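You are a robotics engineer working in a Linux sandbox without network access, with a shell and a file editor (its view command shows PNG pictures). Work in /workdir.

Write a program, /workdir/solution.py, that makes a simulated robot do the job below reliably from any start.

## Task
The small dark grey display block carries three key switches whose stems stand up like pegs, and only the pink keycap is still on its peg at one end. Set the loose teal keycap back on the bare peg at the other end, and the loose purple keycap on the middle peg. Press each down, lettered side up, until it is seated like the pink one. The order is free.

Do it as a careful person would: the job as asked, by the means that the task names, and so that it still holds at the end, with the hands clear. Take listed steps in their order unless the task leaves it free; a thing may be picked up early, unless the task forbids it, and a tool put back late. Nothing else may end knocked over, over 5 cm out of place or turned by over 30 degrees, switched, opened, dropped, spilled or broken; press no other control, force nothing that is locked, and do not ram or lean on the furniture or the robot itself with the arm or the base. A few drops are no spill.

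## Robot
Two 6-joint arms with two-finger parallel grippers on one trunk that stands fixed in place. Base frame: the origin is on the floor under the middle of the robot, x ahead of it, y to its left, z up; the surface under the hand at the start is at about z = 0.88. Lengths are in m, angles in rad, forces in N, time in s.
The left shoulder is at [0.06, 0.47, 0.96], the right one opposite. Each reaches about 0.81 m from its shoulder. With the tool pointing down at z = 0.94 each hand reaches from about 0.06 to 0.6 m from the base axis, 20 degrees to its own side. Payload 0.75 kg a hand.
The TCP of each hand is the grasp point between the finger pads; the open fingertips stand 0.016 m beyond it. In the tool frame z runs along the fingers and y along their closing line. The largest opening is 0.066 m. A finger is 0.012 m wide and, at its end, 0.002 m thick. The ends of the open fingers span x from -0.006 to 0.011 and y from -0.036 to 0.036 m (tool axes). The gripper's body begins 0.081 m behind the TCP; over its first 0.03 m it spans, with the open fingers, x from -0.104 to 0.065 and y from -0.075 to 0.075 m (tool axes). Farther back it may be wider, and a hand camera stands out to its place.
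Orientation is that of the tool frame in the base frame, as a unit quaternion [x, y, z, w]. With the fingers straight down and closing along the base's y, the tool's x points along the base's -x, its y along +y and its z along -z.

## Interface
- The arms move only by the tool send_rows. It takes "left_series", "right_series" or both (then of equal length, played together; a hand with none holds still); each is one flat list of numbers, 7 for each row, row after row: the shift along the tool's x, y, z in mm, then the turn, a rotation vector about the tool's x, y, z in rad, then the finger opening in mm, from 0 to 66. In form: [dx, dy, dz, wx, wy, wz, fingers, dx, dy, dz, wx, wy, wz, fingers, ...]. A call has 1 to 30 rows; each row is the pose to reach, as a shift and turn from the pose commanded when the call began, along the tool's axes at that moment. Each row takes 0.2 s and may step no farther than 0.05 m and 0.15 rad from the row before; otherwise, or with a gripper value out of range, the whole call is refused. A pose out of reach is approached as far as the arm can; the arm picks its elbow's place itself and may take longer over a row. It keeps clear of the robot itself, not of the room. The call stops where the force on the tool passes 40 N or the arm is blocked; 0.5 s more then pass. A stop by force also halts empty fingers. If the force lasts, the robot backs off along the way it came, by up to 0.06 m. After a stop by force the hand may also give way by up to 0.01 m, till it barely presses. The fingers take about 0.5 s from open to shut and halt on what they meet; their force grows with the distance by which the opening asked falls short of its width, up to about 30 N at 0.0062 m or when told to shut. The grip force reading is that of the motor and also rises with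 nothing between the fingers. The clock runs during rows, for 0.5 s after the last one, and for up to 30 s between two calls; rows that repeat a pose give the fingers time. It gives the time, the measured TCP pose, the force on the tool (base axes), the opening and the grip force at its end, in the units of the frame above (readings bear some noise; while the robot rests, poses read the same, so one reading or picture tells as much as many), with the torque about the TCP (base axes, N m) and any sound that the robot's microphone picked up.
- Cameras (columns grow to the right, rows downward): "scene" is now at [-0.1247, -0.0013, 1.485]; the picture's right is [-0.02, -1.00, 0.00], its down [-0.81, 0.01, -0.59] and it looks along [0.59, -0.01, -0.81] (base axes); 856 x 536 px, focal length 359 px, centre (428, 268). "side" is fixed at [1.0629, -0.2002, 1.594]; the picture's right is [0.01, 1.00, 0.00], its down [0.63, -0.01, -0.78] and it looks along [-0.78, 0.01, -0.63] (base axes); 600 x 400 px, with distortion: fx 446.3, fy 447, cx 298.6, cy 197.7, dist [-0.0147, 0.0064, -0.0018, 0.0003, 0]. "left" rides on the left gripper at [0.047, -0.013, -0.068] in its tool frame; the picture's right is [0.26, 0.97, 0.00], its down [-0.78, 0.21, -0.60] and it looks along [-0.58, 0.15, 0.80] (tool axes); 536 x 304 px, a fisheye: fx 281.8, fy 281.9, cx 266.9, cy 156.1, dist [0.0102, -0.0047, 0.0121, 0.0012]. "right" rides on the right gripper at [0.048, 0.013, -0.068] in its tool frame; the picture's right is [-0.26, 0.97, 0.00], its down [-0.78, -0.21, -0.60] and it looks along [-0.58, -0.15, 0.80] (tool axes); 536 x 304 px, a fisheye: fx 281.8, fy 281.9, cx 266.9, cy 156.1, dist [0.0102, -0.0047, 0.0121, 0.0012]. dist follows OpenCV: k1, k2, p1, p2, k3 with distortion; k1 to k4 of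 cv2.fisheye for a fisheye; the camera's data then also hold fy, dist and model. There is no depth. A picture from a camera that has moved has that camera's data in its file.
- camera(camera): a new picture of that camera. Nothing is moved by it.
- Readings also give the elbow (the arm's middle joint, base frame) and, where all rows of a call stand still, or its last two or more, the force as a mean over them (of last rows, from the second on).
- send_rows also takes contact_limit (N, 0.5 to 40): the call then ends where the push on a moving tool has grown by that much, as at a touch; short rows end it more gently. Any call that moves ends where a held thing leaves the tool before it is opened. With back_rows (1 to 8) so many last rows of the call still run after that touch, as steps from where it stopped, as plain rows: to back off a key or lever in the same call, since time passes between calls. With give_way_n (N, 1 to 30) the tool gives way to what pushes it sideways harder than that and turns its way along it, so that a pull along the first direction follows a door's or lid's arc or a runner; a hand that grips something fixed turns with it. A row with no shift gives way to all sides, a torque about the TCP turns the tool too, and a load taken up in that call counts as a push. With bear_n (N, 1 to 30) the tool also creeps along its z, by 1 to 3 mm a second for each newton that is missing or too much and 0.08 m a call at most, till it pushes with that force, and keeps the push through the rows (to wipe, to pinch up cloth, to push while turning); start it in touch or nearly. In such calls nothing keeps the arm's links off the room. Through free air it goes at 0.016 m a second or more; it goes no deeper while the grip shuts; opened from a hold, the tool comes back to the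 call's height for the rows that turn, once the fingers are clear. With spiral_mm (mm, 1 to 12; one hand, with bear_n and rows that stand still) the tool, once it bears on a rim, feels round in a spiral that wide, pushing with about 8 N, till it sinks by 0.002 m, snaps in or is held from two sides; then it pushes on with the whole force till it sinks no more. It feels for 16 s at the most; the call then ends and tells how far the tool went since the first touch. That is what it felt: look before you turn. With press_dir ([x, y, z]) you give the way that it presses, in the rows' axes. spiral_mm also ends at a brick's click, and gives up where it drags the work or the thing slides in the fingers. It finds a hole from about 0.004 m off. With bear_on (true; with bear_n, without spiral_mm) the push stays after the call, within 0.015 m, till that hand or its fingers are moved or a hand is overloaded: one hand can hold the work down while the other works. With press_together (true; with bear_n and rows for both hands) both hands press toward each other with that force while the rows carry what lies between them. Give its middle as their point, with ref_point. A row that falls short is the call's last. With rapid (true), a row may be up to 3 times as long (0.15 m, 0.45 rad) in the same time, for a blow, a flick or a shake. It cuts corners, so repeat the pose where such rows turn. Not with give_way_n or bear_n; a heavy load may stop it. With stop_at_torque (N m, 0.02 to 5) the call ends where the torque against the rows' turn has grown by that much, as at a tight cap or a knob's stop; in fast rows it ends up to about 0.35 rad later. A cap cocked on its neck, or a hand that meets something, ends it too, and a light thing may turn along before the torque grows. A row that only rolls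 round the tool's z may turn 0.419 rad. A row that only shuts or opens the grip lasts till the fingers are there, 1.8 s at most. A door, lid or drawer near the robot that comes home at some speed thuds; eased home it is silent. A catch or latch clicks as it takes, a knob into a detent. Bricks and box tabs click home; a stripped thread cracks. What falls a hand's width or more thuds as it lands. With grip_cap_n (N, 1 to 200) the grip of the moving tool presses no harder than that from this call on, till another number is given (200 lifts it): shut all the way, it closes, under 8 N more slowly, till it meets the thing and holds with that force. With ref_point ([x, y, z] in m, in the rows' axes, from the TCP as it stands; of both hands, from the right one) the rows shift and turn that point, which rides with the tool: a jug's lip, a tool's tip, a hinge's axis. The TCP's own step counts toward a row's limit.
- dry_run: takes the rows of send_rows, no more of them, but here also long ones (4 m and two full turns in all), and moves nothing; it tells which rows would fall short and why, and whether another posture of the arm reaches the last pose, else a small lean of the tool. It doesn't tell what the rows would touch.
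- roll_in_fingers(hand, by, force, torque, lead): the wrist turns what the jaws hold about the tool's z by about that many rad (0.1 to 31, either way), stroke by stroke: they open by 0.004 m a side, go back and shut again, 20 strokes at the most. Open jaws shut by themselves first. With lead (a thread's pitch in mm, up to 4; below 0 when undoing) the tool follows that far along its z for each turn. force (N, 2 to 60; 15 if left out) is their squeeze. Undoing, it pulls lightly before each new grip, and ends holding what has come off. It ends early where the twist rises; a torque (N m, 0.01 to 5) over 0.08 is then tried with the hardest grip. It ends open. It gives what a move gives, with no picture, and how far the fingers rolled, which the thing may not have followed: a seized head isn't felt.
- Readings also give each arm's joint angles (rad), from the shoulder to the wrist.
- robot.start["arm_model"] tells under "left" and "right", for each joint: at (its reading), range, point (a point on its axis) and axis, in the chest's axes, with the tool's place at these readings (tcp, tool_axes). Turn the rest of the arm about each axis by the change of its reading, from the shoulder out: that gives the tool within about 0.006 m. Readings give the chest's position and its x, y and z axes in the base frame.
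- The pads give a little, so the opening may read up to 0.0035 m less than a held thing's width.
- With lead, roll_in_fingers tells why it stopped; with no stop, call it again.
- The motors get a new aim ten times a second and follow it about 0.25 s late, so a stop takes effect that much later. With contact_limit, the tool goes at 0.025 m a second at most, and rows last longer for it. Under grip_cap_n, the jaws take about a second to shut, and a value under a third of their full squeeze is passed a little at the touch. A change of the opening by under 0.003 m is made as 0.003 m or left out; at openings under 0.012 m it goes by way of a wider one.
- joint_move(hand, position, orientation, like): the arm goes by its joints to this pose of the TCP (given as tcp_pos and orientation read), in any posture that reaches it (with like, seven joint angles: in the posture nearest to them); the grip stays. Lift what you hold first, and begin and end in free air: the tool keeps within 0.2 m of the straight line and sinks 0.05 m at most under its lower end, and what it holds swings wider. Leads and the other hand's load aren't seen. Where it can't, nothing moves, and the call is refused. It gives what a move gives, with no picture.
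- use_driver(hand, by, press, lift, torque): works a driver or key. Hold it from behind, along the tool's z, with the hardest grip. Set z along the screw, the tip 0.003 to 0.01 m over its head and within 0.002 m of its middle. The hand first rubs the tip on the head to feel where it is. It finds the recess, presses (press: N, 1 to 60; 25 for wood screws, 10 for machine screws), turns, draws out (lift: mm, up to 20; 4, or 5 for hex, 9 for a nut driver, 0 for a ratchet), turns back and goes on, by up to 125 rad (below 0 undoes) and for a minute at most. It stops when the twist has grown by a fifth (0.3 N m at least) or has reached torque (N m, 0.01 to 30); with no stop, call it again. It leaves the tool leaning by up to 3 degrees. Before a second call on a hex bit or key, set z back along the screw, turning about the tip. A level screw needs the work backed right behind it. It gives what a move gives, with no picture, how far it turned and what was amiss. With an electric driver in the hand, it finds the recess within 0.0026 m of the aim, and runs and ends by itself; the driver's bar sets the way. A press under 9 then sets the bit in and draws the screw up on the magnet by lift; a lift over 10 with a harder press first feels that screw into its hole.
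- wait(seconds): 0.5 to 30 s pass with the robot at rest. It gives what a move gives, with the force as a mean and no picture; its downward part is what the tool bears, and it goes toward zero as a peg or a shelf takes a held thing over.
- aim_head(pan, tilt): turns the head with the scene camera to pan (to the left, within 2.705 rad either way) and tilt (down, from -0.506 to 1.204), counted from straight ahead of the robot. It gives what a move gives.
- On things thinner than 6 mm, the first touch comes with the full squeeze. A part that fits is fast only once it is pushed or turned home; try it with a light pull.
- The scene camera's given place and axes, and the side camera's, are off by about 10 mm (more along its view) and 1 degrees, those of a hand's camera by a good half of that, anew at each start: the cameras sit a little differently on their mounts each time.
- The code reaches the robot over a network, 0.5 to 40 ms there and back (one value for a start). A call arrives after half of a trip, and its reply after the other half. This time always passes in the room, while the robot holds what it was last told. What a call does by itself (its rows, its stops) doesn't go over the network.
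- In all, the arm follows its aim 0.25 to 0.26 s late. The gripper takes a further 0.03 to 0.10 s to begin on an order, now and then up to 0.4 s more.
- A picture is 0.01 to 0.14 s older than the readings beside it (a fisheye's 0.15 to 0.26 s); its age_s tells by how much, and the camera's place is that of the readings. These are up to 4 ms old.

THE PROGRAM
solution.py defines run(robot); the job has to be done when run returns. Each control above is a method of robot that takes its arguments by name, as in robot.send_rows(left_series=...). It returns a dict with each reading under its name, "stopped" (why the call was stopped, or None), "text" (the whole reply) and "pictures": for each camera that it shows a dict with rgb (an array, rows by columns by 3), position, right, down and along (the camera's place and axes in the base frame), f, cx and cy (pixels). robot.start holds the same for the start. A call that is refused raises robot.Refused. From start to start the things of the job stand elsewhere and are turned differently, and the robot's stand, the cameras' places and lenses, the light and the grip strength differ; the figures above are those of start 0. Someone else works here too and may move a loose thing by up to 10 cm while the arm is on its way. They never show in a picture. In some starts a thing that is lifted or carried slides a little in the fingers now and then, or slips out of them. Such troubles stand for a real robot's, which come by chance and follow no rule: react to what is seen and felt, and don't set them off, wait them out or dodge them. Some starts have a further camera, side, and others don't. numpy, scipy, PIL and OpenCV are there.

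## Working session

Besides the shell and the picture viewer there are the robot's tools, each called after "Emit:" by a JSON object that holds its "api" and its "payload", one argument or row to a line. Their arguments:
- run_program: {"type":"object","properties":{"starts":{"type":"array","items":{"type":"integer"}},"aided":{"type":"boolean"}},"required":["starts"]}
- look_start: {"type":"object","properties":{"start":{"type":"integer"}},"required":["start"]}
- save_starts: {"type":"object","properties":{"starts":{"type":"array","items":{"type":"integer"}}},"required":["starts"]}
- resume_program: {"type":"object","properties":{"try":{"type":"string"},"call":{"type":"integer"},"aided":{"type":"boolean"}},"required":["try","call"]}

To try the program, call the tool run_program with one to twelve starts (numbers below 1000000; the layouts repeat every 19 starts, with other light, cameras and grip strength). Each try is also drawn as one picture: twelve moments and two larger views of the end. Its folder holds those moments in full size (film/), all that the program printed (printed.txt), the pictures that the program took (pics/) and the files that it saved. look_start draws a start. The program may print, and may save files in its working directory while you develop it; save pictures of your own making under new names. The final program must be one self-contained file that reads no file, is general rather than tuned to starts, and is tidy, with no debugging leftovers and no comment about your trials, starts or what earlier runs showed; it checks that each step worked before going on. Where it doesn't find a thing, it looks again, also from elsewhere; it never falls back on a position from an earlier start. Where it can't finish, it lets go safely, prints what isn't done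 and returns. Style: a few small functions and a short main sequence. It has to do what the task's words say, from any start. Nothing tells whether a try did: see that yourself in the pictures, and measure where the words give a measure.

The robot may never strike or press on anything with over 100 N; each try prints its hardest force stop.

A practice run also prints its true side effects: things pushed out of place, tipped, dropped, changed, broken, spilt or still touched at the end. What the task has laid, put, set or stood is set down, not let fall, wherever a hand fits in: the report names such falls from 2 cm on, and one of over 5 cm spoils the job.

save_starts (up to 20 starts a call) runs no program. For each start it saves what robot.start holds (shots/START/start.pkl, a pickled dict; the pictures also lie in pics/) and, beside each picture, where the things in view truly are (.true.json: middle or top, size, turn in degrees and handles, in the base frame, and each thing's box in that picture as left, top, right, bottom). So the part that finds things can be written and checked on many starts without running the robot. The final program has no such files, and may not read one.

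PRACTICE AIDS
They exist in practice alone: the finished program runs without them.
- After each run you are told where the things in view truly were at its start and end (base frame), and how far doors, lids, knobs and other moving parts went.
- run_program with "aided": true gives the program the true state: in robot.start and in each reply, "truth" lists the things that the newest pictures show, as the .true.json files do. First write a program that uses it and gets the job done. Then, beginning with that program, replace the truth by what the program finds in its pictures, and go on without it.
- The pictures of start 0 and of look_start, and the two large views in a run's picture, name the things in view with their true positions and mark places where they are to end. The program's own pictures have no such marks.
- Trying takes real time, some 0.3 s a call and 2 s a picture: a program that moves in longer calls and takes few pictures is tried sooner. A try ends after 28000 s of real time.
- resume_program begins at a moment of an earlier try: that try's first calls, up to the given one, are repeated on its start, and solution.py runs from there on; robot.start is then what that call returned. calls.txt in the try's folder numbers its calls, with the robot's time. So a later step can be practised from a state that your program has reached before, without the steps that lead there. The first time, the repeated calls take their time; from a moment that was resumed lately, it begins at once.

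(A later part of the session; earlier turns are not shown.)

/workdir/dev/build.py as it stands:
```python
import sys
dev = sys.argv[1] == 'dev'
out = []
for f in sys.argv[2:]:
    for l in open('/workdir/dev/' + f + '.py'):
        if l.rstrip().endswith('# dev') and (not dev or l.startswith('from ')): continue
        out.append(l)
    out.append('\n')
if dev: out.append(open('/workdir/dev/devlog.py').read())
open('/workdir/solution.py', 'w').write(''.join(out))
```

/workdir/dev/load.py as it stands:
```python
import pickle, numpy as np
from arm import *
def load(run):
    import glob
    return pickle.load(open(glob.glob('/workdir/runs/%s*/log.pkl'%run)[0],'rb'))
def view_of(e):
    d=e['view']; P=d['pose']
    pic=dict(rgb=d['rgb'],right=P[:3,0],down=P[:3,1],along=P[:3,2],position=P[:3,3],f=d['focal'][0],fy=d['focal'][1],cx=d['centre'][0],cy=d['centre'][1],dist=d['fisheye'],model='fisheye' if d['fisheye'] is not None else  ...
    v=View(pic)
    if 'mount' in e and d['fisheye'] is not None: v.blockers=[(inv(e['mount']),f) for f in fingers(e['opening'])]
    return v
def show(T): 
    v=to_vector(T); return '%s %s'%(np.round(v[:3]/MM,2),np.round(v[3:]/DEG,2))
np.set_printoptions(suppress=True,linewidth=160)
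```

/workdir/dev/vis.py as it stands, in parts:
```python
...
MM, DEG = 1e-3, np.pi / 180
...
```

```bash
cd /workdir/dev; cat > t47.py <<'E'
# all righting carries: what happened after the grip
from load import *
import glob
for d in sorted(glob.glob('/workdir/runs/02[4-9]_*')+glob.glob('/workdir/runs/03*')):
    try: L=pickle.load(open(d+'/log.pkl','rb'))
    except Exception: continue
    for i,e in enumerate(L):
        if e['tag']=='plan' and 'roll' in e and np.size(e['roll'])==2 and e['roll'][0]:
            out=[];on=False
            for f in L[i+1:]:
                if f['tag']=='survey': break
                if f['tag']=='aside': last=f['miss']
                if f['tag']=='send' and f['options'].get('grip_cap_n')==3: on=True
                if on and f['tag']=='send' and f['side']==e['side']:
                    out.append('%.1f@%.0f%s'%(f['opening']/MM,f['tool'][2,3]/MM-880,'!' if f['reply']['stopped'] else ''))
                    if f['opening']>.025 or f['opening']<.001: break
            if on: print(d[14:],i,'roll',np.round(e['roll']),'lean %.0f'%e['lean'],np.round(last[:3],1),' '.join(out))
E
python3 t47.py
```

```text
025_start13 14 roll [106.  50.] lean -20 [-1.1 -0.6  1. ] 17.0@12 17.0@12 17.0@72 17.0@74 17.0@74 17.0@66 17.0@24 17.0@14 17.0@14 27.8@14
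026_start3 13 roll [-180. -112.] lean 36 [ 0.9 -0.3 -0.5] 17.8@24 17.3@24 17.3@70 16.8@70 16.8@71 16.8@70 16.8@71 16.8@75 16.8@71 16.8@66 16.8@28 16.8@33 16.8@17 16.8@17 16.8@20 27.8@20
026_start3 174 roll [106.  50.] lean -20 [0.6 0.5 0.3] 17.3@25 17.3@25 17.3@63 17.3@70 17.0@78 17.0@39 17.0@26 17.0@25 27.8@26
026_start3 381 roll [-180. -112.] lean 36 [ 0.   1.  -0.5] 17.3@26 17.3@26 17.3@78 17.3@80 17.3@80 17.3@79 17.3@79 17.3@82 17.3@80 17.3@78 17.3@32 17.3@35 17.3@19 17.3@18 17.3@19 28.3@18
030_start23 92 roll [-106.  -50.] lean 24 [-0.1 -0.9 -0.4] 18.0@18 18.0@18 18.0@78 18.0@72 18.0@69 18.0@21 18.0@14 18.0@14 27.5@14
031_start2 359 roll [-106. -106.] lean -4 [-0.9 -1.2  1.1] 18.3@25 18.0@25 17.7@67 16.8@74 16.8@41 16.8@36 17.1@23 17.1@23 27.9@23
031_start2 437 roll [-106.  -50.] lean 24 [-0.5 -0.5  0.4] 17.7@22 17.7@21 18.0@71 0.0@72!
031_start2 543 roll [-106. -106.] lean 4 [ 0.3 -0.2  0.3] 17.4@23 17.4@23 17.7@68 0.0@70!
031_start2 612 roll [-180. -112.] lean 36 [ 0.9  1.6 -0.5] 17.4@23 17.4@23 17.4@74 17.1@73 17.1@32 17.1@16 17.1@13 17.1@14 27.9@14
031_start2 686 roll [106.  50.] lean -20 [ 0.3  0.8 -0.5] 17.4@19 17.4@19 17.4@72 17.4@73 17.1@74 17.1@30 17.1@21 17.1@21 28.2@21
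032_start0 1134 roll [106.  50.] lean -20 [-1.1 -2.8  0.1] 17.0@22 17.0@22 0.0@72!
032_start2 133 roll [180. 112.] lean -32 [-2.1  1.1 -0.3] 17.4@17 17.4@17 0.0@71!
032_start2 184 roll [180. 112.] lean -32 [-1.1 -1.2 -0.1] 17.7@17 17.7@17 17.4@69 16.8@77 16.8@77 16.5@34 16.5@21 16.5@21 28.5@21
032_start2 300 roll [106.  50.] lean -20 [ 0.6  0.8 -0.5] 18.0@17 18.0@17 17.4@71 17.1@74 17.1@29 17.1@21 17.1@21 27.6@21
032_start7 336 roll [-106.  -50.] lean 24 [-1.  -0.  -1.4] 17.8@16 17.6@16 17.6@76 17.6@68 17.6@67 17.6@65 17.6@20 17.6@18 17.6@18 27.4@18
032_start7 417 roll [-180. -112.] lean 36 [ 2.5  1.3 -0.2] 17.5@17 17.5@17 17.5@62 17.2@66 17.2@65 17.2@23 17.2@15 17.2@15 28.1@15
032_start7 470 roll [-106.  -50.] lean 24 [ 0.6 -1.6  0.3] 17.6@20 17.6@20 17.6@72 17.6@59 17.4@20 17.3@15 17.4@15 28.2@15
032_start8 88 roll [180. 112.] lean -32 [-1.1 -2.3  0.2] 17.6@18 17.6@18 17.6@64 17.6@74 17.6@77 17.6@35 17.6@22 17.6@23 27.5@23
032_start8 130 roll [106.  50.] lean -20 [ 0.9 -0.5 -0.5] 17.0@12 17.0@12 17.0@69 17.0@75 17.0@75 17.0@68 17.0@25 17.0@22 17.0@23 28.2@24
032_start8 187 roll [180. 112.] lean -32 [ 0.3 -0.3  0.1] 15.0@12 15.0@12 0.0@51!
032_start9 174 roll [106.  50.] lean -20 [ 2.1 -1.1 -1. ] 17.6@14 17.6@14 17.6@69 17.6@74 17.6@73 17.6@30 17.6@18 17.6@19 27.5@19
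033_start32 121 roll [-180. -112.] lean 36 [ 0.6 -2.  -0.5] 17.3@17 17.3@17 0.0@69!
033_start36 49 roll [-106.  -50.] lean 24 [ 0.4  2.7 -0.5] 16.0@20 16.0@20 16.0@76 16.0@67 16.0@24 15.8@16 15.8@17 27.7@16
033_start42 136 roll [180. 112.] lean -32 [-0.5  2.   0.6] 17.5@14 17.5@14 0.0@73!
033_start42 222 roll [-180. -112.] lean 36 [ 0.7  0.9 -0.4] 16.8@17 16.8@17 16.8@63 16.8@60 0.0@24!
034_start44 307 roll [106.  50.] lean -28 [1.2 0.6 2.2] 17.3@10 17.3@10 17.3@67 17.3@75 17.3@78 17.3@68 17.3@26 17.3@16 17.3@16 28.3@16
034_start44 493 roll [-180. -112.] lean 36 [ 0.  -1.7 -0.3] 17.5@21 17.5@21 0.0@78!
034_start46 125 roll [-180. -112.] lean 36 [ 0.6 -1.1 -0.5] 17.5@20 17.5@20 17.5@74 17.5@74 17.5@72 17.5@26 17.5@12 17.3@11 17.5@11 28.3@12
034_start46 179 roll [-106.  -50.] lean 24 [-0.3  1.5 -0.5] 17.7@23 17.7@23 17.9@65 17.5@65 17.5@24 17.5@10 17.5@10 27.4@11
034_start46 521 roll [180. 112.] lean -32 [-1.8  0.3 -0.2] 17.7@18 17.5@18 17.3@68 17.3@77 17.3@79 17.3@32 17.5@23 17.3@24 28.3@23
034_start46 593 roll [106.  50.] lean -20 [ 1.5  0.8 -0.8] 17.7@14 17.5@14 17.3@71 17.3@74 17.3@76 17.3@69 17.3@27 17.5@21 17.5@22 28.3@22
034_start53 202 roll [106.  50.] lean -20 [ 1.8 -0.1  0.4] 17.4@10 17.6@10 17.6@74 17.4@70 17.4@71 17.4@65 17.4@21 17.2@8 17.2@8 28.2@7
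034_start57 118 roll [180. 112.] lean -32 [-0.6  2.6  0.5] 17.6@16 17.6@16 0.0@71!
```

```bash
cd /workdir && ls && ls dev && wc -l dev/{vis,find,arm,plan,job}.py solution.py && cat dev/b.sh
```

```text
dev
pics
runs
shots
solution.py
start0
a4.py
a5.py
arm.py
arm_old.py
b.sh
base0.py
build.py
col.py
dbg.py
devlog.py
e1.py
e2.py
e20.py
e3.py
e4.py
e5.py
find.py
fing.py
fing2.py
geom.py
geom2.py
geom3.py
geom4.py
job.py
job_old.py
kin.py
lm.py
load.py
maps.py
mkset.py
mont.py
plan.py
r1.py
r2.py
r3.py
res.py
rs.sh
set.pkl
sl.sh
sv.py
t1.py
t10.py
t11.py
t12.py
t13.py
t14.py
t15.py
t16.py
t17.py
t18.py
t19.py
t2.py
t20.py
t21.py
t22.py
t3.py
t30.py
t31.py
t32.py
t33.py
t34.py
t35.py
t36.py
t37.py
t4.py
t40.py
t41.py
t42.py
t43.py
t44.py
t45.py
t46.py
t47.py
t5.py
t6.py
t7.py
t8.py
t9.py
v27
v32
v33
vis.py
vis0.py
x1.py
x2.py
x3.py
x4.py
x5.py
x6.py
x7.py
x8.py
xbase.py
   281 dev/vis.py
   231 dev/find.py
   195 dev/arm.py
   113 dev/plan.py
   350 dev/job.py
  1198 solution.py
  2368 total
cd /workdir; python3 dev/build.py ${1:-dev} vis find arm plan job $2 && python3 -c "import ast;ast.parse(open('/workdir/solution.py').read())" && wc -l solution.py
```

```bash
cd /workdir && cat dev/job.py
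```

```text
from plan import *  # dev

HOVER, OVER, LEAST_HELD = 8 * MM, 22 * MM, 5 * MM


def park(arm):
    arm.travel(shift(0.33, 0.36 if arm.side == 'left' else -0.36, 1.06) @ upright(0), 0.09)
    arm.set_grip(66)


def prepare(arm):
    """Takes the hand out of the way and finds its camera's place, against one background after another."""
    park(arm)
    for yaw in (25, -50, 25):
        if arm.calibrate():
            return
        arm.move(arm.tool @ turn(z=yaw * DEG))


def views(robot, arms):
    """Pictures of the bench from one place after another."""
    for pan, tilt in ((0, 0.95), (0.25, 0.8), (-0.25, 0.8)):
        robot.aim_head(pan=pan, tilt=tilt)
        time.sleep(0.3)
        yield View(robot.camera(camera='scene')['pictures']['scene'])
    if 'side' in robot.start['pictures']:
        yield View(robot.camera(camera='side')['pictures']['side'])
    for arm in arms:
        for x, y in ((0.36, 0.1), (0.46, 0.2), (0.28, 0.05)):
            arm.travel(shift(x, y if arm.side == 'left' else -y, 1.0) @ upright(0), 0.09)
            yield arm.look()
        park(arm)


def survey(robot, arms, capped, colour):
    """Rough poses of the block, of the cap of this colour and of other loose caps; looks on till it has the first two."""
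    block, caps = None, {}
    for view in views(robot, arms):
        if block is None:
            found, score = spot_block(view, capped)
            block = found if score > 0.75 else None
        for name in set(PEGS) - capped - set(caps):
            for point, _, _ in blobs(view, name, BENCH + 4 * MM)[:1]:
                caps[name] = shift(*point[:2], BENCH)
        note('survey', view=view, block=None if block is None else to_vector(block), caps={k: np.round(v[:2, 3], 3).tolist() for k, v in caps.items()})  # dev
        if block is not None and colour in caps:
            return block, caps.pop(colour), list(caps.values())
    raise Trouble('the block was not found' if block is None else 'it was not found')


def sight(view, block, capped, span):
    """The block's fine pose in a hand's picture: within a span of where it was, or else anywhere; None where it isn't seen."""
    found, agree = track_block(view, block, capped, span)
    if agree < 0.6:
        spotted, _ = spot_block(view, capped)
        found, agree = track_block(view, block if spotted is None else spotted, capped, 14 * MM)
    note('sight', block=found, capped=list(capped), agree=float(agree), b=found[:3, 3] / MM)  # dev
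    return found if agree >= 0.6 else None


def stand_off(arm, tool):
    """Goes to a safe height, drawn back from a pose so that the camera shows where its fingertips would be."""
    back = MM * np.array([8, 0, -52])
    arm.travel(raised(arm.within_reach(tool @ shift(*back), 0.93, TIPS - back), CLEAR), CLEAR)


def look_down(arm, place, yaw, aside=0):
    """Takes a picture of a place from above; gives it with that place turned as the hand faces it."""
    facing = place @ turn(z=arm.posture(place @ upright(0))[0] / 2 + yaw)
    stand_off(arm, facing @ shift(y=aside) @ grasp(0))
    return arm.look(), facing


def how_it_lies(view, colour, facing):
    """The pose and the roll of a cap on the bench near this place, or twice None."""
    for roll, yaws, least in ((0, (0, 22, 45, -22), 0.63), (UPSIDE_DOWN, (0, 22, 45, -22), 0.8), (ON_SIDE, range(0, 360, 30), 0.75)):
        cap, agree = fit_loose_cap(view, colour, facing, roll, yaws)
        note('cap', T=cap, roll=roll, agree=float(agree), v=None if cap is None else to_vector(cap) / np.r_[[MM] * 3, [DEG] * 3])  # dev
        if agree > least and norm(cap[:3, 3] - facing[:3, 3]) < 45 * MM:
            return cap, roll
    return None, None


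def inspect(arm, colour, place):
    """The pose and the roll of a cap on the open bench; that it lies tipped is believed once two pictures show it."""
    believed = {0}
    for yaw in (0, 40, -40, 20):
        view, facing = look_down(arm, place, yaw * DEG)
        cap, roll = how_it_lies(view, colour, facing)
        if roll in believed:
            return cap, roll
        if cap is not None:
            believed, place = believed | {roll}, shift(*cap[:2, 3], BENCH)
    raise Trouble('it was not seen lying flat where it had been')


def locate(arm, colour, rough, block, capped):
    """The block's pose and, in its frame, the middle of a cap on or near it: where its rays from several sides meet."""
    place, across, eyes = shift(*(0.6 * rough + 0.4 * block)[:2, 3], BENCH + 20 * MM), [], []
    for yaw, aside in ((-50, -55), (-50, 55), (0, 0), (50, -55), (50, 55)):
        view, _ = look_down(arm, place, yaw * DEG, aside * MM)
        found, patches = sight(view, block, capped, 14 * MM), blobs(view, colour, BENCH + 15 * MM)
        if found is not None and patches:
            block, (eye, point) = found, apply(inv(found), [view.pose[:3, 3], patches[0][0]])
            across.append(np.eye(3) - np.outer(unit(point - eye), unit(point - eye)))
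            eyes.append(across[-1] @ eye)
    return block, np.linalg.solve(sum(across), sum(eyes)) if len(eyes) > 1 else None


def corrected(T, rough, cap):
    """A pose from the survey as a hand would see it, going by a cap that both have seen."""
    return pose((cap @ turn(z=-heading(cap)))[:3, :3] @ T[:3, :3], T[:3, 3] + cap[:3, 3] - rough[:3, 3])


class Hold:
    """A cap in the fingers: where it came from, how it looks and where it sits in the tool's frame."""

    def __init__(self, arm, colour, cap, view):
        self.arm, self.source = arm, cap
        self.likeness = Likeness(view, inv(view.pose) @ cap, colour)
        for force in (3, 5):
            arm.set_grip(0, grip_cap_n=force)
        self.width, self.gripped = arm.opening, inv(arm.tool) @ cap
        self.gripped[1, 3] = 0
        self.gripped = self.pose = self.gripped @ turn(z=-np.arctan2(self.gripped[1, 0], self.gripped[1, 1]))
        if arm.opening < LEAST_HELD:
            raise Trouble('the fingers did not close on it')

    def look(self):
        """Takes a picture and measures the cap anew; as its sides slope, the opening tells how far it has slid down."""
        view, arm = self.arm.look(), self.arm
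        expected = self.gripped @ shift(z=(arm.opening - self.width) / 0.6)
        T, likeness = self.likeness.find(view, inv(arm.mount) @ expected)
        note('held', arm, held=arm.mount @ T, like=float(likeness), op=arm.opening / MM, d=to_vector(inv(self.gripped) @ arm.mount @ T) / np.r_[[MM] * 3, [DEG] * 3])  # dev
        if likeness < 0.7 or not 12 * MM < arm.opening < 19 * MM:
            raise Trouble('it was not in the fingers as it should be')
        self.pose = arm.mount @ T
        view.blockers.append((T, CAP))
        return view

    def tool_at(self, target, height):
        return target @ shift(z=height) @ inv(self.pose)


def line_up(arm, place, held, across, angle):
    """Gives the drop once the shoulder will let a pose of the hand down on this place; till then it moves the hand nearer."""
    miss, slant = to_vector(inv(place) @ arm.tool @ held), arm.slant(place[:3, 3])
    aside = norm(miss[:2] - miss[2] * (slant @ place[:3, :2]))
    note('aside', aside=aside / MM, miss=miss / np.r_[[MM] * 3, [DEG] * 3])  # dev
    if aside < across and -3 * MM < miss[2] < 13 * MM and norm(miss[3:]) < angle:
        return miss[2]
    if norm(miss[:2]) > max(20 * MM, 1.2 * miss[2]):
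        arm.travel(place @ shift(z=OVER) @ inv(held), CLEAR)
    else:
        height = HOVER + 4 * MM * (aside > 4 * MM or miss[2] > 25 * MM)
        arm.settle(shift(*slant * height) @ place @ shift(z=height) @ inv(held), 0.85 * across + aside / 10, 3 * MM)


def see_again(view, cap, colour, roll):
    """The pose of a cap on the bench, seen anew from nearer; a tipped cap shows less, so each picture counts for half."""
    seen, agree = fit_loose_cap(view, colour, cap, roll, (0, 15, -15))
    note('cap', T=seen, roll=roll, agree=float(agree), v=None if seen is None else to_vector(seen) / np.r_[[MM] * 3, [DEG] * 3])  # dev
    if seen is None and roll and any(norm(point - cap[:3, 3]) < 12 * MM for point, _, _ in blobs(view, colour, cap[2, 3] + 6 * MM)):
        return cap
    if seen is not None and not roll:
        seen = nearest_turn(seen, cap)
    if seen is None or norm(seen[:3, 3] - cap[:3, 3]) > 30 * MM or abs(wrap(heading(seen) - heading(cap))) > 20 * DEG:
        raise Trouble('it no longer lay as it had')
    return cap @ from_vector(to_vector(inv(cap) @ seen) / 2) if roll else seen


def pick(carry, looker, colour, see, slack):
    """Brings the fingers round the cap by sight and grips it; 'see' gives its place from a picture and its last place."""
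    arm, cap = carry.arm, carry.source
    note('plan', side=carry.arm.side, cost=carry.cost, lean=np.arcsin((carry.grip)[0, 2]) / DEG, roll=np.array([carry.roll, carry.end_roll]) / DEG, yaws=np.array([heading(carry.source), heading(carry.target)]) / DEG, to=carry.target[:3, 3] / MM)  # dev
    if arm is not looker:
        park(looker)
    arm.set_grip(OPEN)
    arm.tried.append(cap @ carry.grip)
    stand_off(arm, cap @ carry.grip)
    for step in range(10):
        view = arm.look()
        cap = see(view, cap)
        drop = line_up(arm, cap, inv(carry.grip), slack * (1.6 + 0.15 * step) * MM, slack * (3 + 0.3 * step) * DEG)
        if drop is not None and drop < slack * (0.6 + 0.12 * step) * MM:
            return Hold(arm, colour, cap, view)
        if drop is not None:
            arm.sink(drop)
    raise Trouble('the fingers did not come to lie round it')


def let_go(arm):
    arm.relax()
    arm.set_grip(max(28, arm.opening / MM + 8) if arm.grip == 0 else arm.grip)
    attempt(arm.move, shift(z=35 * MM) @ arm.tool)


def bare(view, spot):
    """Whether the picture shows nothing in the way round this spot."""
    steps = np.arange(-20, 21, 2) * MM
    points = apply(inv(view.pose) @ spot, [(x, y, 0) for x in steps for y in steps])
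    points = points[view.shows(points)]
    return len(points) < 100 or sample(view.map('bench'), view.project(points)[None]).mean() > 0.85


def set_down(hold, spot):
    """Sets the cap on a bare place at or beside this spot, feeling for the bench."""
    arm = hold.arm
    for x, y in ((0, 0), (0.05, 0), (0, 0.05), (0, -0.05), (0.05, 0.05), (0.05, -0.05)):
        place = shift(x, y) @ spot
        arm.travel(hold.tool_at(place, CLEAR), CLEAR + 5 * MM)
        view = arm.look()
        view.blockers.append((inv(arm.mount), Solid('cap', [(0, -10, 20, -11, 11), (26, -10, 20, -11, 11)])))
        note('bare', bare=bare(view, place))  # dev
        if bare(view, place):
            break
    arm.settle(hold.tool_at(place, 10 * MM), 3 * MM, 3 * MM)
    for depth in (18, 12, 12, 12):
        if arm.lower(depth * MM) < (depth - 4) * MM:
            break


def hover(hold, block, place, capped):
    """Brings the cap by sight over its place on the block; gives the block's pose and the drop."""
    arm = hold.arm
    arm.travel(hold.tool_at(block @ place, OVER), CLEAR)
    for step in range(10):
        block = sight(hold.look(), block, capped, 14 * MM if step < 2 else 4 * MM)
        if block is None:
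            raise Trouble('the block was not seen where it had been')
        if strain(arm, hold.tool_at(block @ place, 0)) > 35:
            raise Trouble('its peg was out of this hand\'s reach')
        drop = line_up(arm, block @ place, hold.pose, (0.7 + 0.1 * step) * MM, (3 + 0.3 * step) * DEG)
        if drop is not None:
            return block, drop
    raise Trouble('it could not be lined up with its peg')


def press_on(hold, block, place, capped):
    """Presses the cap on its peg, harder by steps, till it snaps home; gives the block's pose."""
    arm = hold.arm
    block, drop = hover(hold, block, place, capped)
    arm.lower(drop + 1 * MM)
    arm.set_grip(0, grip_cap_n=15)
    for force in (10, 5, 4):
        arm.bear(force)
        if arm.snapped:
            note('snapped', force=force)  # dev
            return block
    note('nosnap')  # dev
    arm.relax()
    raise Trouble('it did not snap on')


def seen_seated(view, colour, block, capped):
    """Whether the picture shows the cap on its peg as the pink one sits on its own."""
    block, agree = track_block(view, block, capped, 14 * MM)
    expected = inv(view.pose) @ block @ seat(colour)
    T, fits = fit(view, expected, [CAP], np.r_[[2 * MM] * 3, [3 * DEG] * 3], (2, 1.5))
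    miss = to_vector(inv(expected) @ T)
    note('check', block=block, capped=list(capped), agree=float(agree), fits=float(fits), miss=miss / np.r_[[MM] * 3, [DEG] * 3])  # dev
    return min(agree, fits) > 0.6 and norm(miss[:3]) < 3 * MM and norm(miss[3:]) < 6 * DEG


def check_seat(arm, colour, block, capped):
    """Looks at the cap that was let go, from where the hand is and, if that leaves doubt, from other sides."""
    peg = shift(*(block @ seat(colour))[:3, 3])
    pictures = chain([arm.look()], (look_down(arm, peg, yaw * DEG)[0] for yaw in (0, 40, -40)))
    if not any(seen_seated(view, colour, block, capped) for view in pictures):
        raise Trouble('it snapped on but was not seen seated')


def clear_away(arms, looker, colour, rough, block, others, capped):
    """Takes a cap that lies on or against the block out to the open bench; gives False where it lies clear of it."""
    block, middle = locate(looker, colour, rough, block, capped)
    note('locate', middle=None if middle is None else middle / MM)  # dev
    if middle is None or beside(block, block @ shift(*middle)) > 26 * MM:
        return False
    carry = Planner(arms, block, others).clearing(middle, capped)
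    arm, place = carry.arm, inv(block) @ carry.source

    def see(view, last):
        found = sight(view, last @ inv(place), capped, 8 * MM)
        return last if found is None else found @ place

    hold = pick(carry, looker, colour, see, 1.5)
    gripping = arm.tool
    arm.move(shift(z=16 * MM) @ gripping)
    if norm(see(arm.look(), hold.source)[:3, 3] - hold.source[:3, 3]) > 8 * MM:
        arm.move(gripping)
        raise Trouble('the block came up with it')
    set_down(hold, shift(z=5 * MM) @ carry.target)
    return True


def carry_cap(robot, arms, colour, capped):
    """One carry of a cap: onto its peg, or to a spot on the bench to free it, to right it or to pass it to the other hand."""
    block, rough, others = survey(robot, arms, capped, colour)
    looker = min(arms, key=lambda arm: norm(rough[:3, 3] - arm.points[1]))
    if beside(block, rough) < 35 * MM and clear_away(arms, looker, colour, rough, block, others, capped):
        return
    cap, roll = inspect(looker, colour, rough)
    seen, *others = [shift(*(cap - rough)[:3, 3]) @ T for T in (block, *others)]
    planner = Planner(arms, seen, others)
    carry = planner.righting(cap, roll) if roll else planner.to_peg(cap, seen @ seat(colour))
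    hold = pick(carry, looker, colour, lambda view, last: see_again(view, last, colour, carry.roll), 1.5 if roll else 1)
    arm, spot, arm.snapped = carry.arm, hold.source, False
    try:
        if carry.target[2, 3] < seen[2, 3] + 15 * MM:
            spot = corrected(carry.target, cap, hold.source)
            hold.pose = hold.pose @ resting(carry.roll) @ inv(resting(carry.end_roll))
        else:
            block = press_on(hold, corrected(block, rough, hold.source), inv(seen) @ carry.target, capped)
    finally:
        if arm.snapped:
            capped.add(colour)
        elif arm.opening > LEAST_HELD:
            set_down(hold, spot)
        let_go(arm)
    if arm.snapped:
        check_seat(arm, colour, block, capped)


def withdraw(arm):
    if arm.grip == 0:
        let_go(arm)
    park(arm)


def attempt(step, *arguments):
    """Runs a step; gives the trouble that ended it, if any."""
    try:
        step(*arguments)
    except Trouble as trouble:
        note('trouble', what=str(trouble))  # dev
        return trouble


def run(robot):
    arms, capped, troubles = [Arm(robot, 'left'), Arm(robot, 'right')], {'pink'}, {}
    for arm in arms:
        attempt(prepare, arm)
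    for colour in (['teal'] * 4 + ['purple'] * 4) * 4:
        if colour not in capped:
            troubles[colour] = attempt(carry_cap, robot, arms, colour, capped)
            for arm in arms:
                attempt(withdraw, arm)
    for colour, trouble in troubles.items():
        if trouble or colour not in capped:
            print(f'Not done: the {colour} cap; {trouble or "it is still loose"}.')
```

```bash
cd /workdir && cat dev/plan.py dev/arm.py
```

```text
from arm import *  # dev

GRIP_HEIGHT, OPEN, CLEAR = 2.8 * MM, 34, 52 * MM
LEANS = np.arange(-32, 37, 4) * DEG
HAND = fingers(OPEN * MM) + [Solid('body', [(-81, -104, 65, -75, 75), (-120, -104, 65, -75, 75)]),
                             Solid('camera', [(-50, 30, 75, -35, 35), (-90, 30, 75, -35, 35)])]
SWEEP = TIPS + MM * np.array([(x * (4.8 + 0.28 * up), side * y, -up) for up in range(0, 37, 6) for x in (-1, 0, 1)
                              for side in (-1, 1) for y in np.linspace(7, OPEN / 2 + 1.7 + 0.44 * up, 5)])
BULK = MM * np.array([(x, y, 16) for x in range(-50, 51, 5) for y in (-20, -10, 10, 20)]
                     + [(x, y, 36) for x in range(-40, 41, 5) for y in (-8, 0, 8)])
Carry = namedtuple('Carry', 'cost arm source target grip roll end_roll', defaults=(0, 0))


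def gap(points, solids):
    return min((points @ solid.normals.T - solid.levels).max(1).min() for solid in solids)


def beside(block, T):
    """How far a place lies outside the block's outline."""
    return norm(np.maximum(np.abs((inv(block) @ T)[:2, 3]) - BULK[:, :2].max(0), 0))


def grasp(lean, roll=0):
    """The tool's pose at a cap's place: it grips an upright cap by its sloping sides, a tipped one by the edges of its foot."""
    height, touch = (8.3 * MM, [0, 0, -3.5]) if roll else (GRIP_HEIGHT, [4 * np.clip(lean / (20 * DEG), -1, 1), 0, 0])
    return shift(z=height) @ turn(y=np.pi - lean) @ shift(*-TIPS - MM * np.array(touch))


def strain(arm, tool):
    """The cost of a pose near the ends of the arm's reach or of its wrist's twist."""
    _, stretch, twist = arm.posture(tool)
    reach = (max(stretch - 0.905, 0) / 0.027) ** 3 + (max(0.6 - stretch, 0) / 0.05) ** 2
    return reach + (twist / (130 * DEG)) ** 2 + (max(abs(twist) - 140 * DEG, 0) / (5 * DEG)) ** 2


def repetition(arm, tool):
    """The cost of a grip like one that this hand has tried before."""
    return sum(4 * np.exp(-np.sum(((T - tool) / [0.5, 0.5, 0.5, 25 * MM]) ** 2)) for T in arm.tried)


class Planner:
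    """Chooses the hand, the grip and the goal of the next carry, given the block and the other loose caps."""

    def __init__(self, arms, block, others):
        self.arms, self.block, self.others = arms, block, others
        self.obstacles = np.vstack([apply(block, BULK), *(apply(T, CAP.corners) for T in others)])

    def crowding(self, tool, parts):
        """The cost of bringing these parts of the hand near what lies on the bench."""
        return (max(10 * MM - gap(apply(inv(tool), self.obstacles), parts), 0) / (3 * MM)) ** 2

    def cost(self, arm, cap, grip):
        """The cost of gripping a cap at this pose; on the block, the camera sees most when it looks across the row."""
        cost = strain(arm, cap @ grip)
        if cap[2, 3] > self.block[2, 3] + 15 * MM:
            return cost + 0.7 * abs(np.cos(heading(cap) - heading(self.block)))
        return cost + self.crowding(cap @ grip, HAND) + repetition(arm, cap @ grip) if cost < 50 else cost

    def free_spots(self, cap, width):
        """Poses on the bench before the robot, clear of what lies there and well in from its edge."""
        nearest = np.clip(min(T[0, 3] for T in (cap, self.block, *self.others)), 0.31, 0.38)
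        spots = [shift(x, y, self.block[2, 3]) for x in nearest + np.array([0, 0.03, 0.06]) for y in np.arange(-width, width + 0.01, 0.03)]
        return [spot @ turn(z=yaw * DEG) for spot in spots for yaw in range(0, 360, 45)
                if norm(self.obstacles[:, :2] - spot[:2, 3], axis=1).min() > 40 * MM]

    def to_free_spot(self, carry, grips):
        """The carry, ending at a near spot where these grips are easy."""
        def cost(spot):
            return 20 * norm(spot[:2, 3] - carry.source[:2, 3]) + sum(self.cost(carry.arm, spot, grip) for grip in grips)
        return carry._replace(target=min(self.free_spots(carry.source, 0.21), key=cost))

    def easiest(self, source, target):
        """The easiest way for one hand to take a cap from one pose to another; both are given as that hand faces the cap."""
        return min((Carry(self.cost(arm, start, grip) + self.cost(arm, end, grip) + (lean / (10 * DEG)) ** 2, arm, start, end, grip)
                    for lean, grip in zip(LEANS, map(grasp, LEANS)) for arm in self.arms
                    for start, end in zip(quarter_turns(source), quarter_turns(target))), key=first)

    def to_peg(self, cap, peg):
        """A carry to the peg, or, where no hand reaches both well, to a spot from which the other hand takes the cap on."""
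        direct = self.easiest(cap, peg)
        options = [(direct.cost, direct)]
        for spot in self.free_spots(cap, 0.09) if direct.cost > 7 else []:
            leg = self.easiest(cap, spot)
            if leg.cost + 5 < min(options, key=first)[0]:
                options.append((leg.cost + 5 + self.easiest(spot, peg).cost, leg))
        return min(options, key=first)[1]

    def righting(self, cap, roll):
        """A carry that rolls a tipped cap past its balance towards upright; where no hand can do that here, one that only moves it."""
        faces, options = quarter_turns(cap), []
        ways, angle = ([(faces[0], roll), (faces[2], -roll)], 56 * DEG) if roll == ON_SIDE else (product(faces, (roll, -roll)), 68 * DEG)
        for arm, (start, roll), lean in product(self.arms, ways, LEANS):
            cost = self.cost(arm, start, grasp(lean, roll)) + (lean / (25 * DEG)) ** 2
            options.append(Carry(cost + 12, arm, start, None, grasp(lean, roll), roll, roll))
            if abs(lean + np.sign(roll) * angle - LEANS.mean()) < 35 * DEG:
                options.append(options[-1]._replace(cost=cost, end_roll=roll - np.sign(roll) * angle))
        best = min(options, key=first)
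        return self.to_free_spot(best, [resting(best.end_roll) @ inv(resting(best.roll)) @ best.grip,
                                        grasp(-np.sign(best.roll) * 28 * DEG, best.roll)])

    def clearing(self, middle, capped):
        """A carry that takes a cap off or away from the block, however it lies, with the fingers clear of the block as they shut."""
        solids, options = [solid.placed(self.block) for solid in block_solids(capped)], []
        for yaw, depth, off, lean in product(range(0, 360, 15), (0, 2, 4.5), (-3, 0, 3), LEANS[4::4]):
            height = max(middle[2] - depth * MM - GRIP_HEIGHT, 0)
            start, grip = self.block @ shift(*middle[:2], height) @ turn(z=yaw * DEG) @ shift(off * MM), grasp(lean)
            cost = (max(5 * MM - gap(apply(start @ grip, SWEEP), solids), 0) / (1.7 * MM)) ** 3
            cost += self.crowding(start @ grip, HAND[2:]) + (lean / (14 * DEG)) ** 2
            cost += abs(off) / 3 + 6 / (depth + 1) + abs(np.sin(2 * yaw * DEG))
            options += [Carry(cost + strain(arm, start @ grip) + repetition(arm, start @ grip), arm, start, None, grip)
                        for arm in self.arms]
        best = min(options, key=first)
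        return self.to_free_spot(best, [best.grip])
from find import *  # dev

JOINTS = [0, 1, 3, 4, 5, 6]
PLAY = np.array([3, 15, 6, 3, 5, 4]) * 1e-3
SAG = np.array([0, -11, 0, 0, 0, 0]) * 1e-3
SIDE = np.array([1, 1, 1, 1, -1, 1])
GIVE = np.array([0, 1 / 210, 1 / 330, 0, 0, 0])


class Trouble(Exception):
    """A step did not work; the job goes on from a fresh look."""


def upright(yaw):
    """Fingers down; at yaw 0 the camera is on the side of the trunk."""
    return turn(z=yaw) @ turn(y=np.pi)


def raised(tool, clearance):
    """The pose, lifted if need be till the fingertips are so far above the bench."""
    return shift(z=max(BENCH + clearance - apply(tool, TIPS)[2], 0)) @ tool


class Arm:
    """One arm with its camera. Poses are those of the tool, as the motors read them."""

    def __init__(self, robot, side):
        self.robot, self.side, self.grip, self.snapped, self.tried = robot, side, 66, False, []
        model, start = robot.start['arm_model'][side], robot.start
        chest = pose(np.array(start['chest axes']).T, start['chest position'])
        self.zero = np.array(model['at'])[JOINTS]
        self.points = apply(chest, model['point'])[JOINTS]
        self.axes = unit(np.array(model['axis'])[JOINTS] @ chest[:3, :3].T)
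        self.home = chest @ pose(Rotation.from_matrix(np.array(model['tool_axes']).T).as_matrix(), model['tcp'])
        self.wrist = apply(inv(self.home), self.points[4])
        self.span = norm(self.points[2] - self.points[1]) + norm(self.points[4] - self.points[2])
        self.read(start)
        self.aim, self.bias = self.tool, SAG + PLAY * SIDE
        self.given_mount = self.mount = inv(self.tool) @ View(start['pictures'][side]).pose

    def read(self, reply):
        self.reply = reply
        self.tool = pose(Rotation.from_quat(reply[self.side + '_orientation']).as_matrix(), reply[self.side + '_tcp_pos'])
        self.joints = self.solve(self.tool, np.array(reply[self.side + '_joint angles'])[JOINTS])
        self.opening = reply[self.side + '_opening']
        self.snapped = self.snapped or 'snap' in str(reply.get('heard'))

    def forward(self, joints):
        """The tool's pose at these joint angles, and its Jacobian."""
        T, axes, points = np.eye(4), [], []
        for R, axis, point in zip(Rotation.from_rotvec(self.axes * (joints - self.zero)[:, None]).as_matrix(), self.axes, self.points):
            axes.append(T[:3, :3] @ axis)
            points.append(apply(T, point))
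            T = T @ pose(R, point - R @ point)
        T = T @ self.home
        return T, np.hstack([np.cross(axes, T[:3, 3] - np.array(points)), axes]).T

    def posture(self, goal):
        """What a pose asks of the arm: its swing, the share of its full stretch, the wrist's roll."""
        out = apply(goal, self.wrist) - self.points[1]
        swing = np.arctan2(out[1], out[0])
        return swing, norm(out) / self.span, wrap(heading(goal) - swing - np.pi)

    def within_reach(self, goal, most, pivot=TIPS):
        """The pose, leant towards the shoulder about a point of the tool till it takes no more than this stretch."""
        pivot = apply(goal, pivot)
        for _ in range(70):
            swing, stretch, _ = self.posture(goal)
            if stretch < most:
                break
            goal = shift(*pivot) @ turn(np.sin(swing) * DEG / 2, -np.cos(swing) * DEG / 2) @ shift(*-pivot) @ goal
        return goal

    def solve(self, goal, joints=None):
        """The joint angles that come nearest to this pose."""
        if joints is None:
            goal = self.within_reach(goal, 0.99)
            swing, _, roll = self.posture(goal)
            joints = np.array([swing * self.axes[0, 2], 0.6, 1.0, 0, 1.5, roll * np.sign(self.axes[5, 2])])
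        for _ in range(40):
            T, J = self.forward(joints)
            error = np.r_[goal[:3, 3] - T[:3, 3], Rotation.from_matrix(goal[:3, :3] @ T[:3, :3].T).as_rotvec()]
            if np.abs(error).max() < 1e-6:
                break
            step = np.linalg.solve(J.T @ J + 1e-5 * np.eye(6), J.T @ error)
            joints = joints + step * min(1, 0.3 / np.abs(step).max())
        return joints

    def send(self, poses, **options):
        """Commands these poses, one row each."""
        for k in range(0, len(poses), 30):
            rows = [[*v[:3] / MM, *v[3:], self.grip] for v in (to_vector(inv(self.aim) @ T) for T in poses[k:k + 30])]
            try:
                self.read(self.robot.send_rows(**{self.side + '_series': np.ravel(rows).tolist()}, **options))
            except self.robot.Refused as refusal:
                raise Trouble(f'a move was refused: {refusal}')
            self.aim = self.tool if self.reply['stopped'] else poses[k:k + 30][-1]
            note('send', self, options=options)  # dev
            if self.reply['stopped']:
                raise Trouble(self.reply['stopped'])

    def path(self, start, end, step=25 * MM, swing=0.12):
        """Poses between two sets of joint angles: the tool goes straight and turns as the joints do."""
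        a, b = self.forward(start)[0], self.forward(end)[0]
        count = int(max(norm(b[:3, 3] - a[:3, 3]) / step, np.abs(end - start).sum() / swing)) + 1
        return [pose(self.forward(start + t * (end - start))[0][:3, :3], a[:3, 3] + t * (b[:3, 3] - a[:3, 3]))
                for t in np.arange(1, count + 1) / count]

    def commanded(self):
        return self.solve(self.aim, self.joints)

    def move(self, goal):
        """Goes straight to a pose, within some millimetres: all along the way each joint is led by its play."""
        way = [self.joints]
        for T in self.path(self.joints, self.solve(self.within_reach(goal, 0.94))):
            way.append(self.solve(T, way[-1]))
        leads = SAG + 1.4 * PLAY * np.clip(np.diff(way, axis=0) / 0.005, -1, 1)
        aims = [self.commanded(), way[0] + leads[0], *(way[1:] + leads)]
        self.send([T for start, end in zip(aims, aims[1:]) for T in self.path(start, end, 45 * MM, 0.145)])

    def travel(self, goal, clearance):
        """Goes to a pose by way of a height at which the fingertips are clear of all things."""
        for T in (self.tool, goal):
            if apply(T, TIPS)[2] < BENCH + clearance - 3 * MM:
                self.move(raised(T, clearance))
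        self.move(goal)

    def settle(self, goal, across, up, tries=4):
        """Comes to a pose with each joint from the same side, and again with the miss allowed for, till it is there."""
        joints = self.solve(goal)
        for k in range(tries):
            aim = joints + self.bias
            back, rest = aim - SIDE * (2 * PLAY + 0.012), aim - SIDE * PLAY
            self.send(self.path(self.commanded(), back) + [self.forward(q)[0] for q in (back, (back + aim) / 2, aim, aim, rest)])
            miss = self.tool[:3, 3] - goal[:3, 3]
            self.bias = self.bias + (0.6 if norm(miss) > 4 * MM else 0.3) * (joints - self.joints).clip(-0.015, 0.015)
            note('settle', self, miss=miss / MM, turn=to_vector(inv(goal) @ self.tool)[3:] / DEG, bias=self.bias * 1000)  # dev
            if norm(miss[:2]) < across and abs(miss[2]) < up:
                break

    def slant(self, point):
        """How far a point of the hand goes sideways for each unit that the shoulder lifts it."""
        out = point - self.points[1]
        return np.r_[-out[2] * out[:2] / (out[:2] @ out[:2]), 0]

    def lower(self, depth):
        """Lets the hand down by its shoulder alone; gives how far it went."""
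        start, top = self.commanded(), self.tool[2, 3]
        end = start.copy()
        end[1] = self.joints[1] + self.bias[1] - depth / self.forward(self.joints)[1][2, 1]
        self.send(self.path(start, end, 3 * MM) + [self.forward(end)[0]])
        return top - self.tool[2, 3]

    def sink(self, depth):
        """Lets the hand down by just so much, in nudges of the shoulder."""
        aim, height, rate = self.commanded(), self.tool[2, 3] - depth, -self.forward(self.joints)[1][2, 1]
        aim[1] = self.joints[1] + self.bias[1] - 0.004
        for _ in range(8):
            aim[1] += max(0.5 * (self.tool[2, 3] - height), 0.7 * MM) / rate
            self.send(self.path(self.commanded(), aim, 4 * MM))
            if self.tool[2, 3] < height + 0.5 * MM:
                break
        else:
            self.relax()
        note('sunk', miss=(self.tool[2, 3] - height) / MM)  # dev

    def bear(self, force):
        """Bears straight down with about so much more force."""
        start = self.commanded()
        end = start - force * self.forward(self.joints)[1][2] * GIVE
        self.send(self.path(start, end, 4 * MM) + [self.forward(end)[0]] * 2)

    def relax(self):
        """Stays where it is and presses on nothing."""
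        self.send(self.path(self.commanded(), self.joints + self.bias - SIDE * PLAY, 8 * MM))

    def set_grip(self, opening, **options):
        self.grip = opening
        self.send([self.aim] * 3, **options)

    def look(self):
        self.read(self.robot.wait(seconds=0.5))
        view = View(self.robot.camera(camera=self.side)['pictures'][self.side])
        view.pose = self.tool @ self.mount
        view.blockers = [(inv(self.mount), finger) for finger in fingers(self.opening)]
        note('look', self, view=view)  # dev
        return view

    def calibrate(self):
        """Finds where the camera truly sits on the hand."""
        T, agree = find_fingers(self.look(), inv(self.given_mount), self.opening)
        note('calibrate', self, agree=agree, off=(inv(T) - self.given_mount)[:3, 3] / MM)  # dev
        if agree > 0.7:
            self.mount = inv(T)
        return agree > 0.7
```

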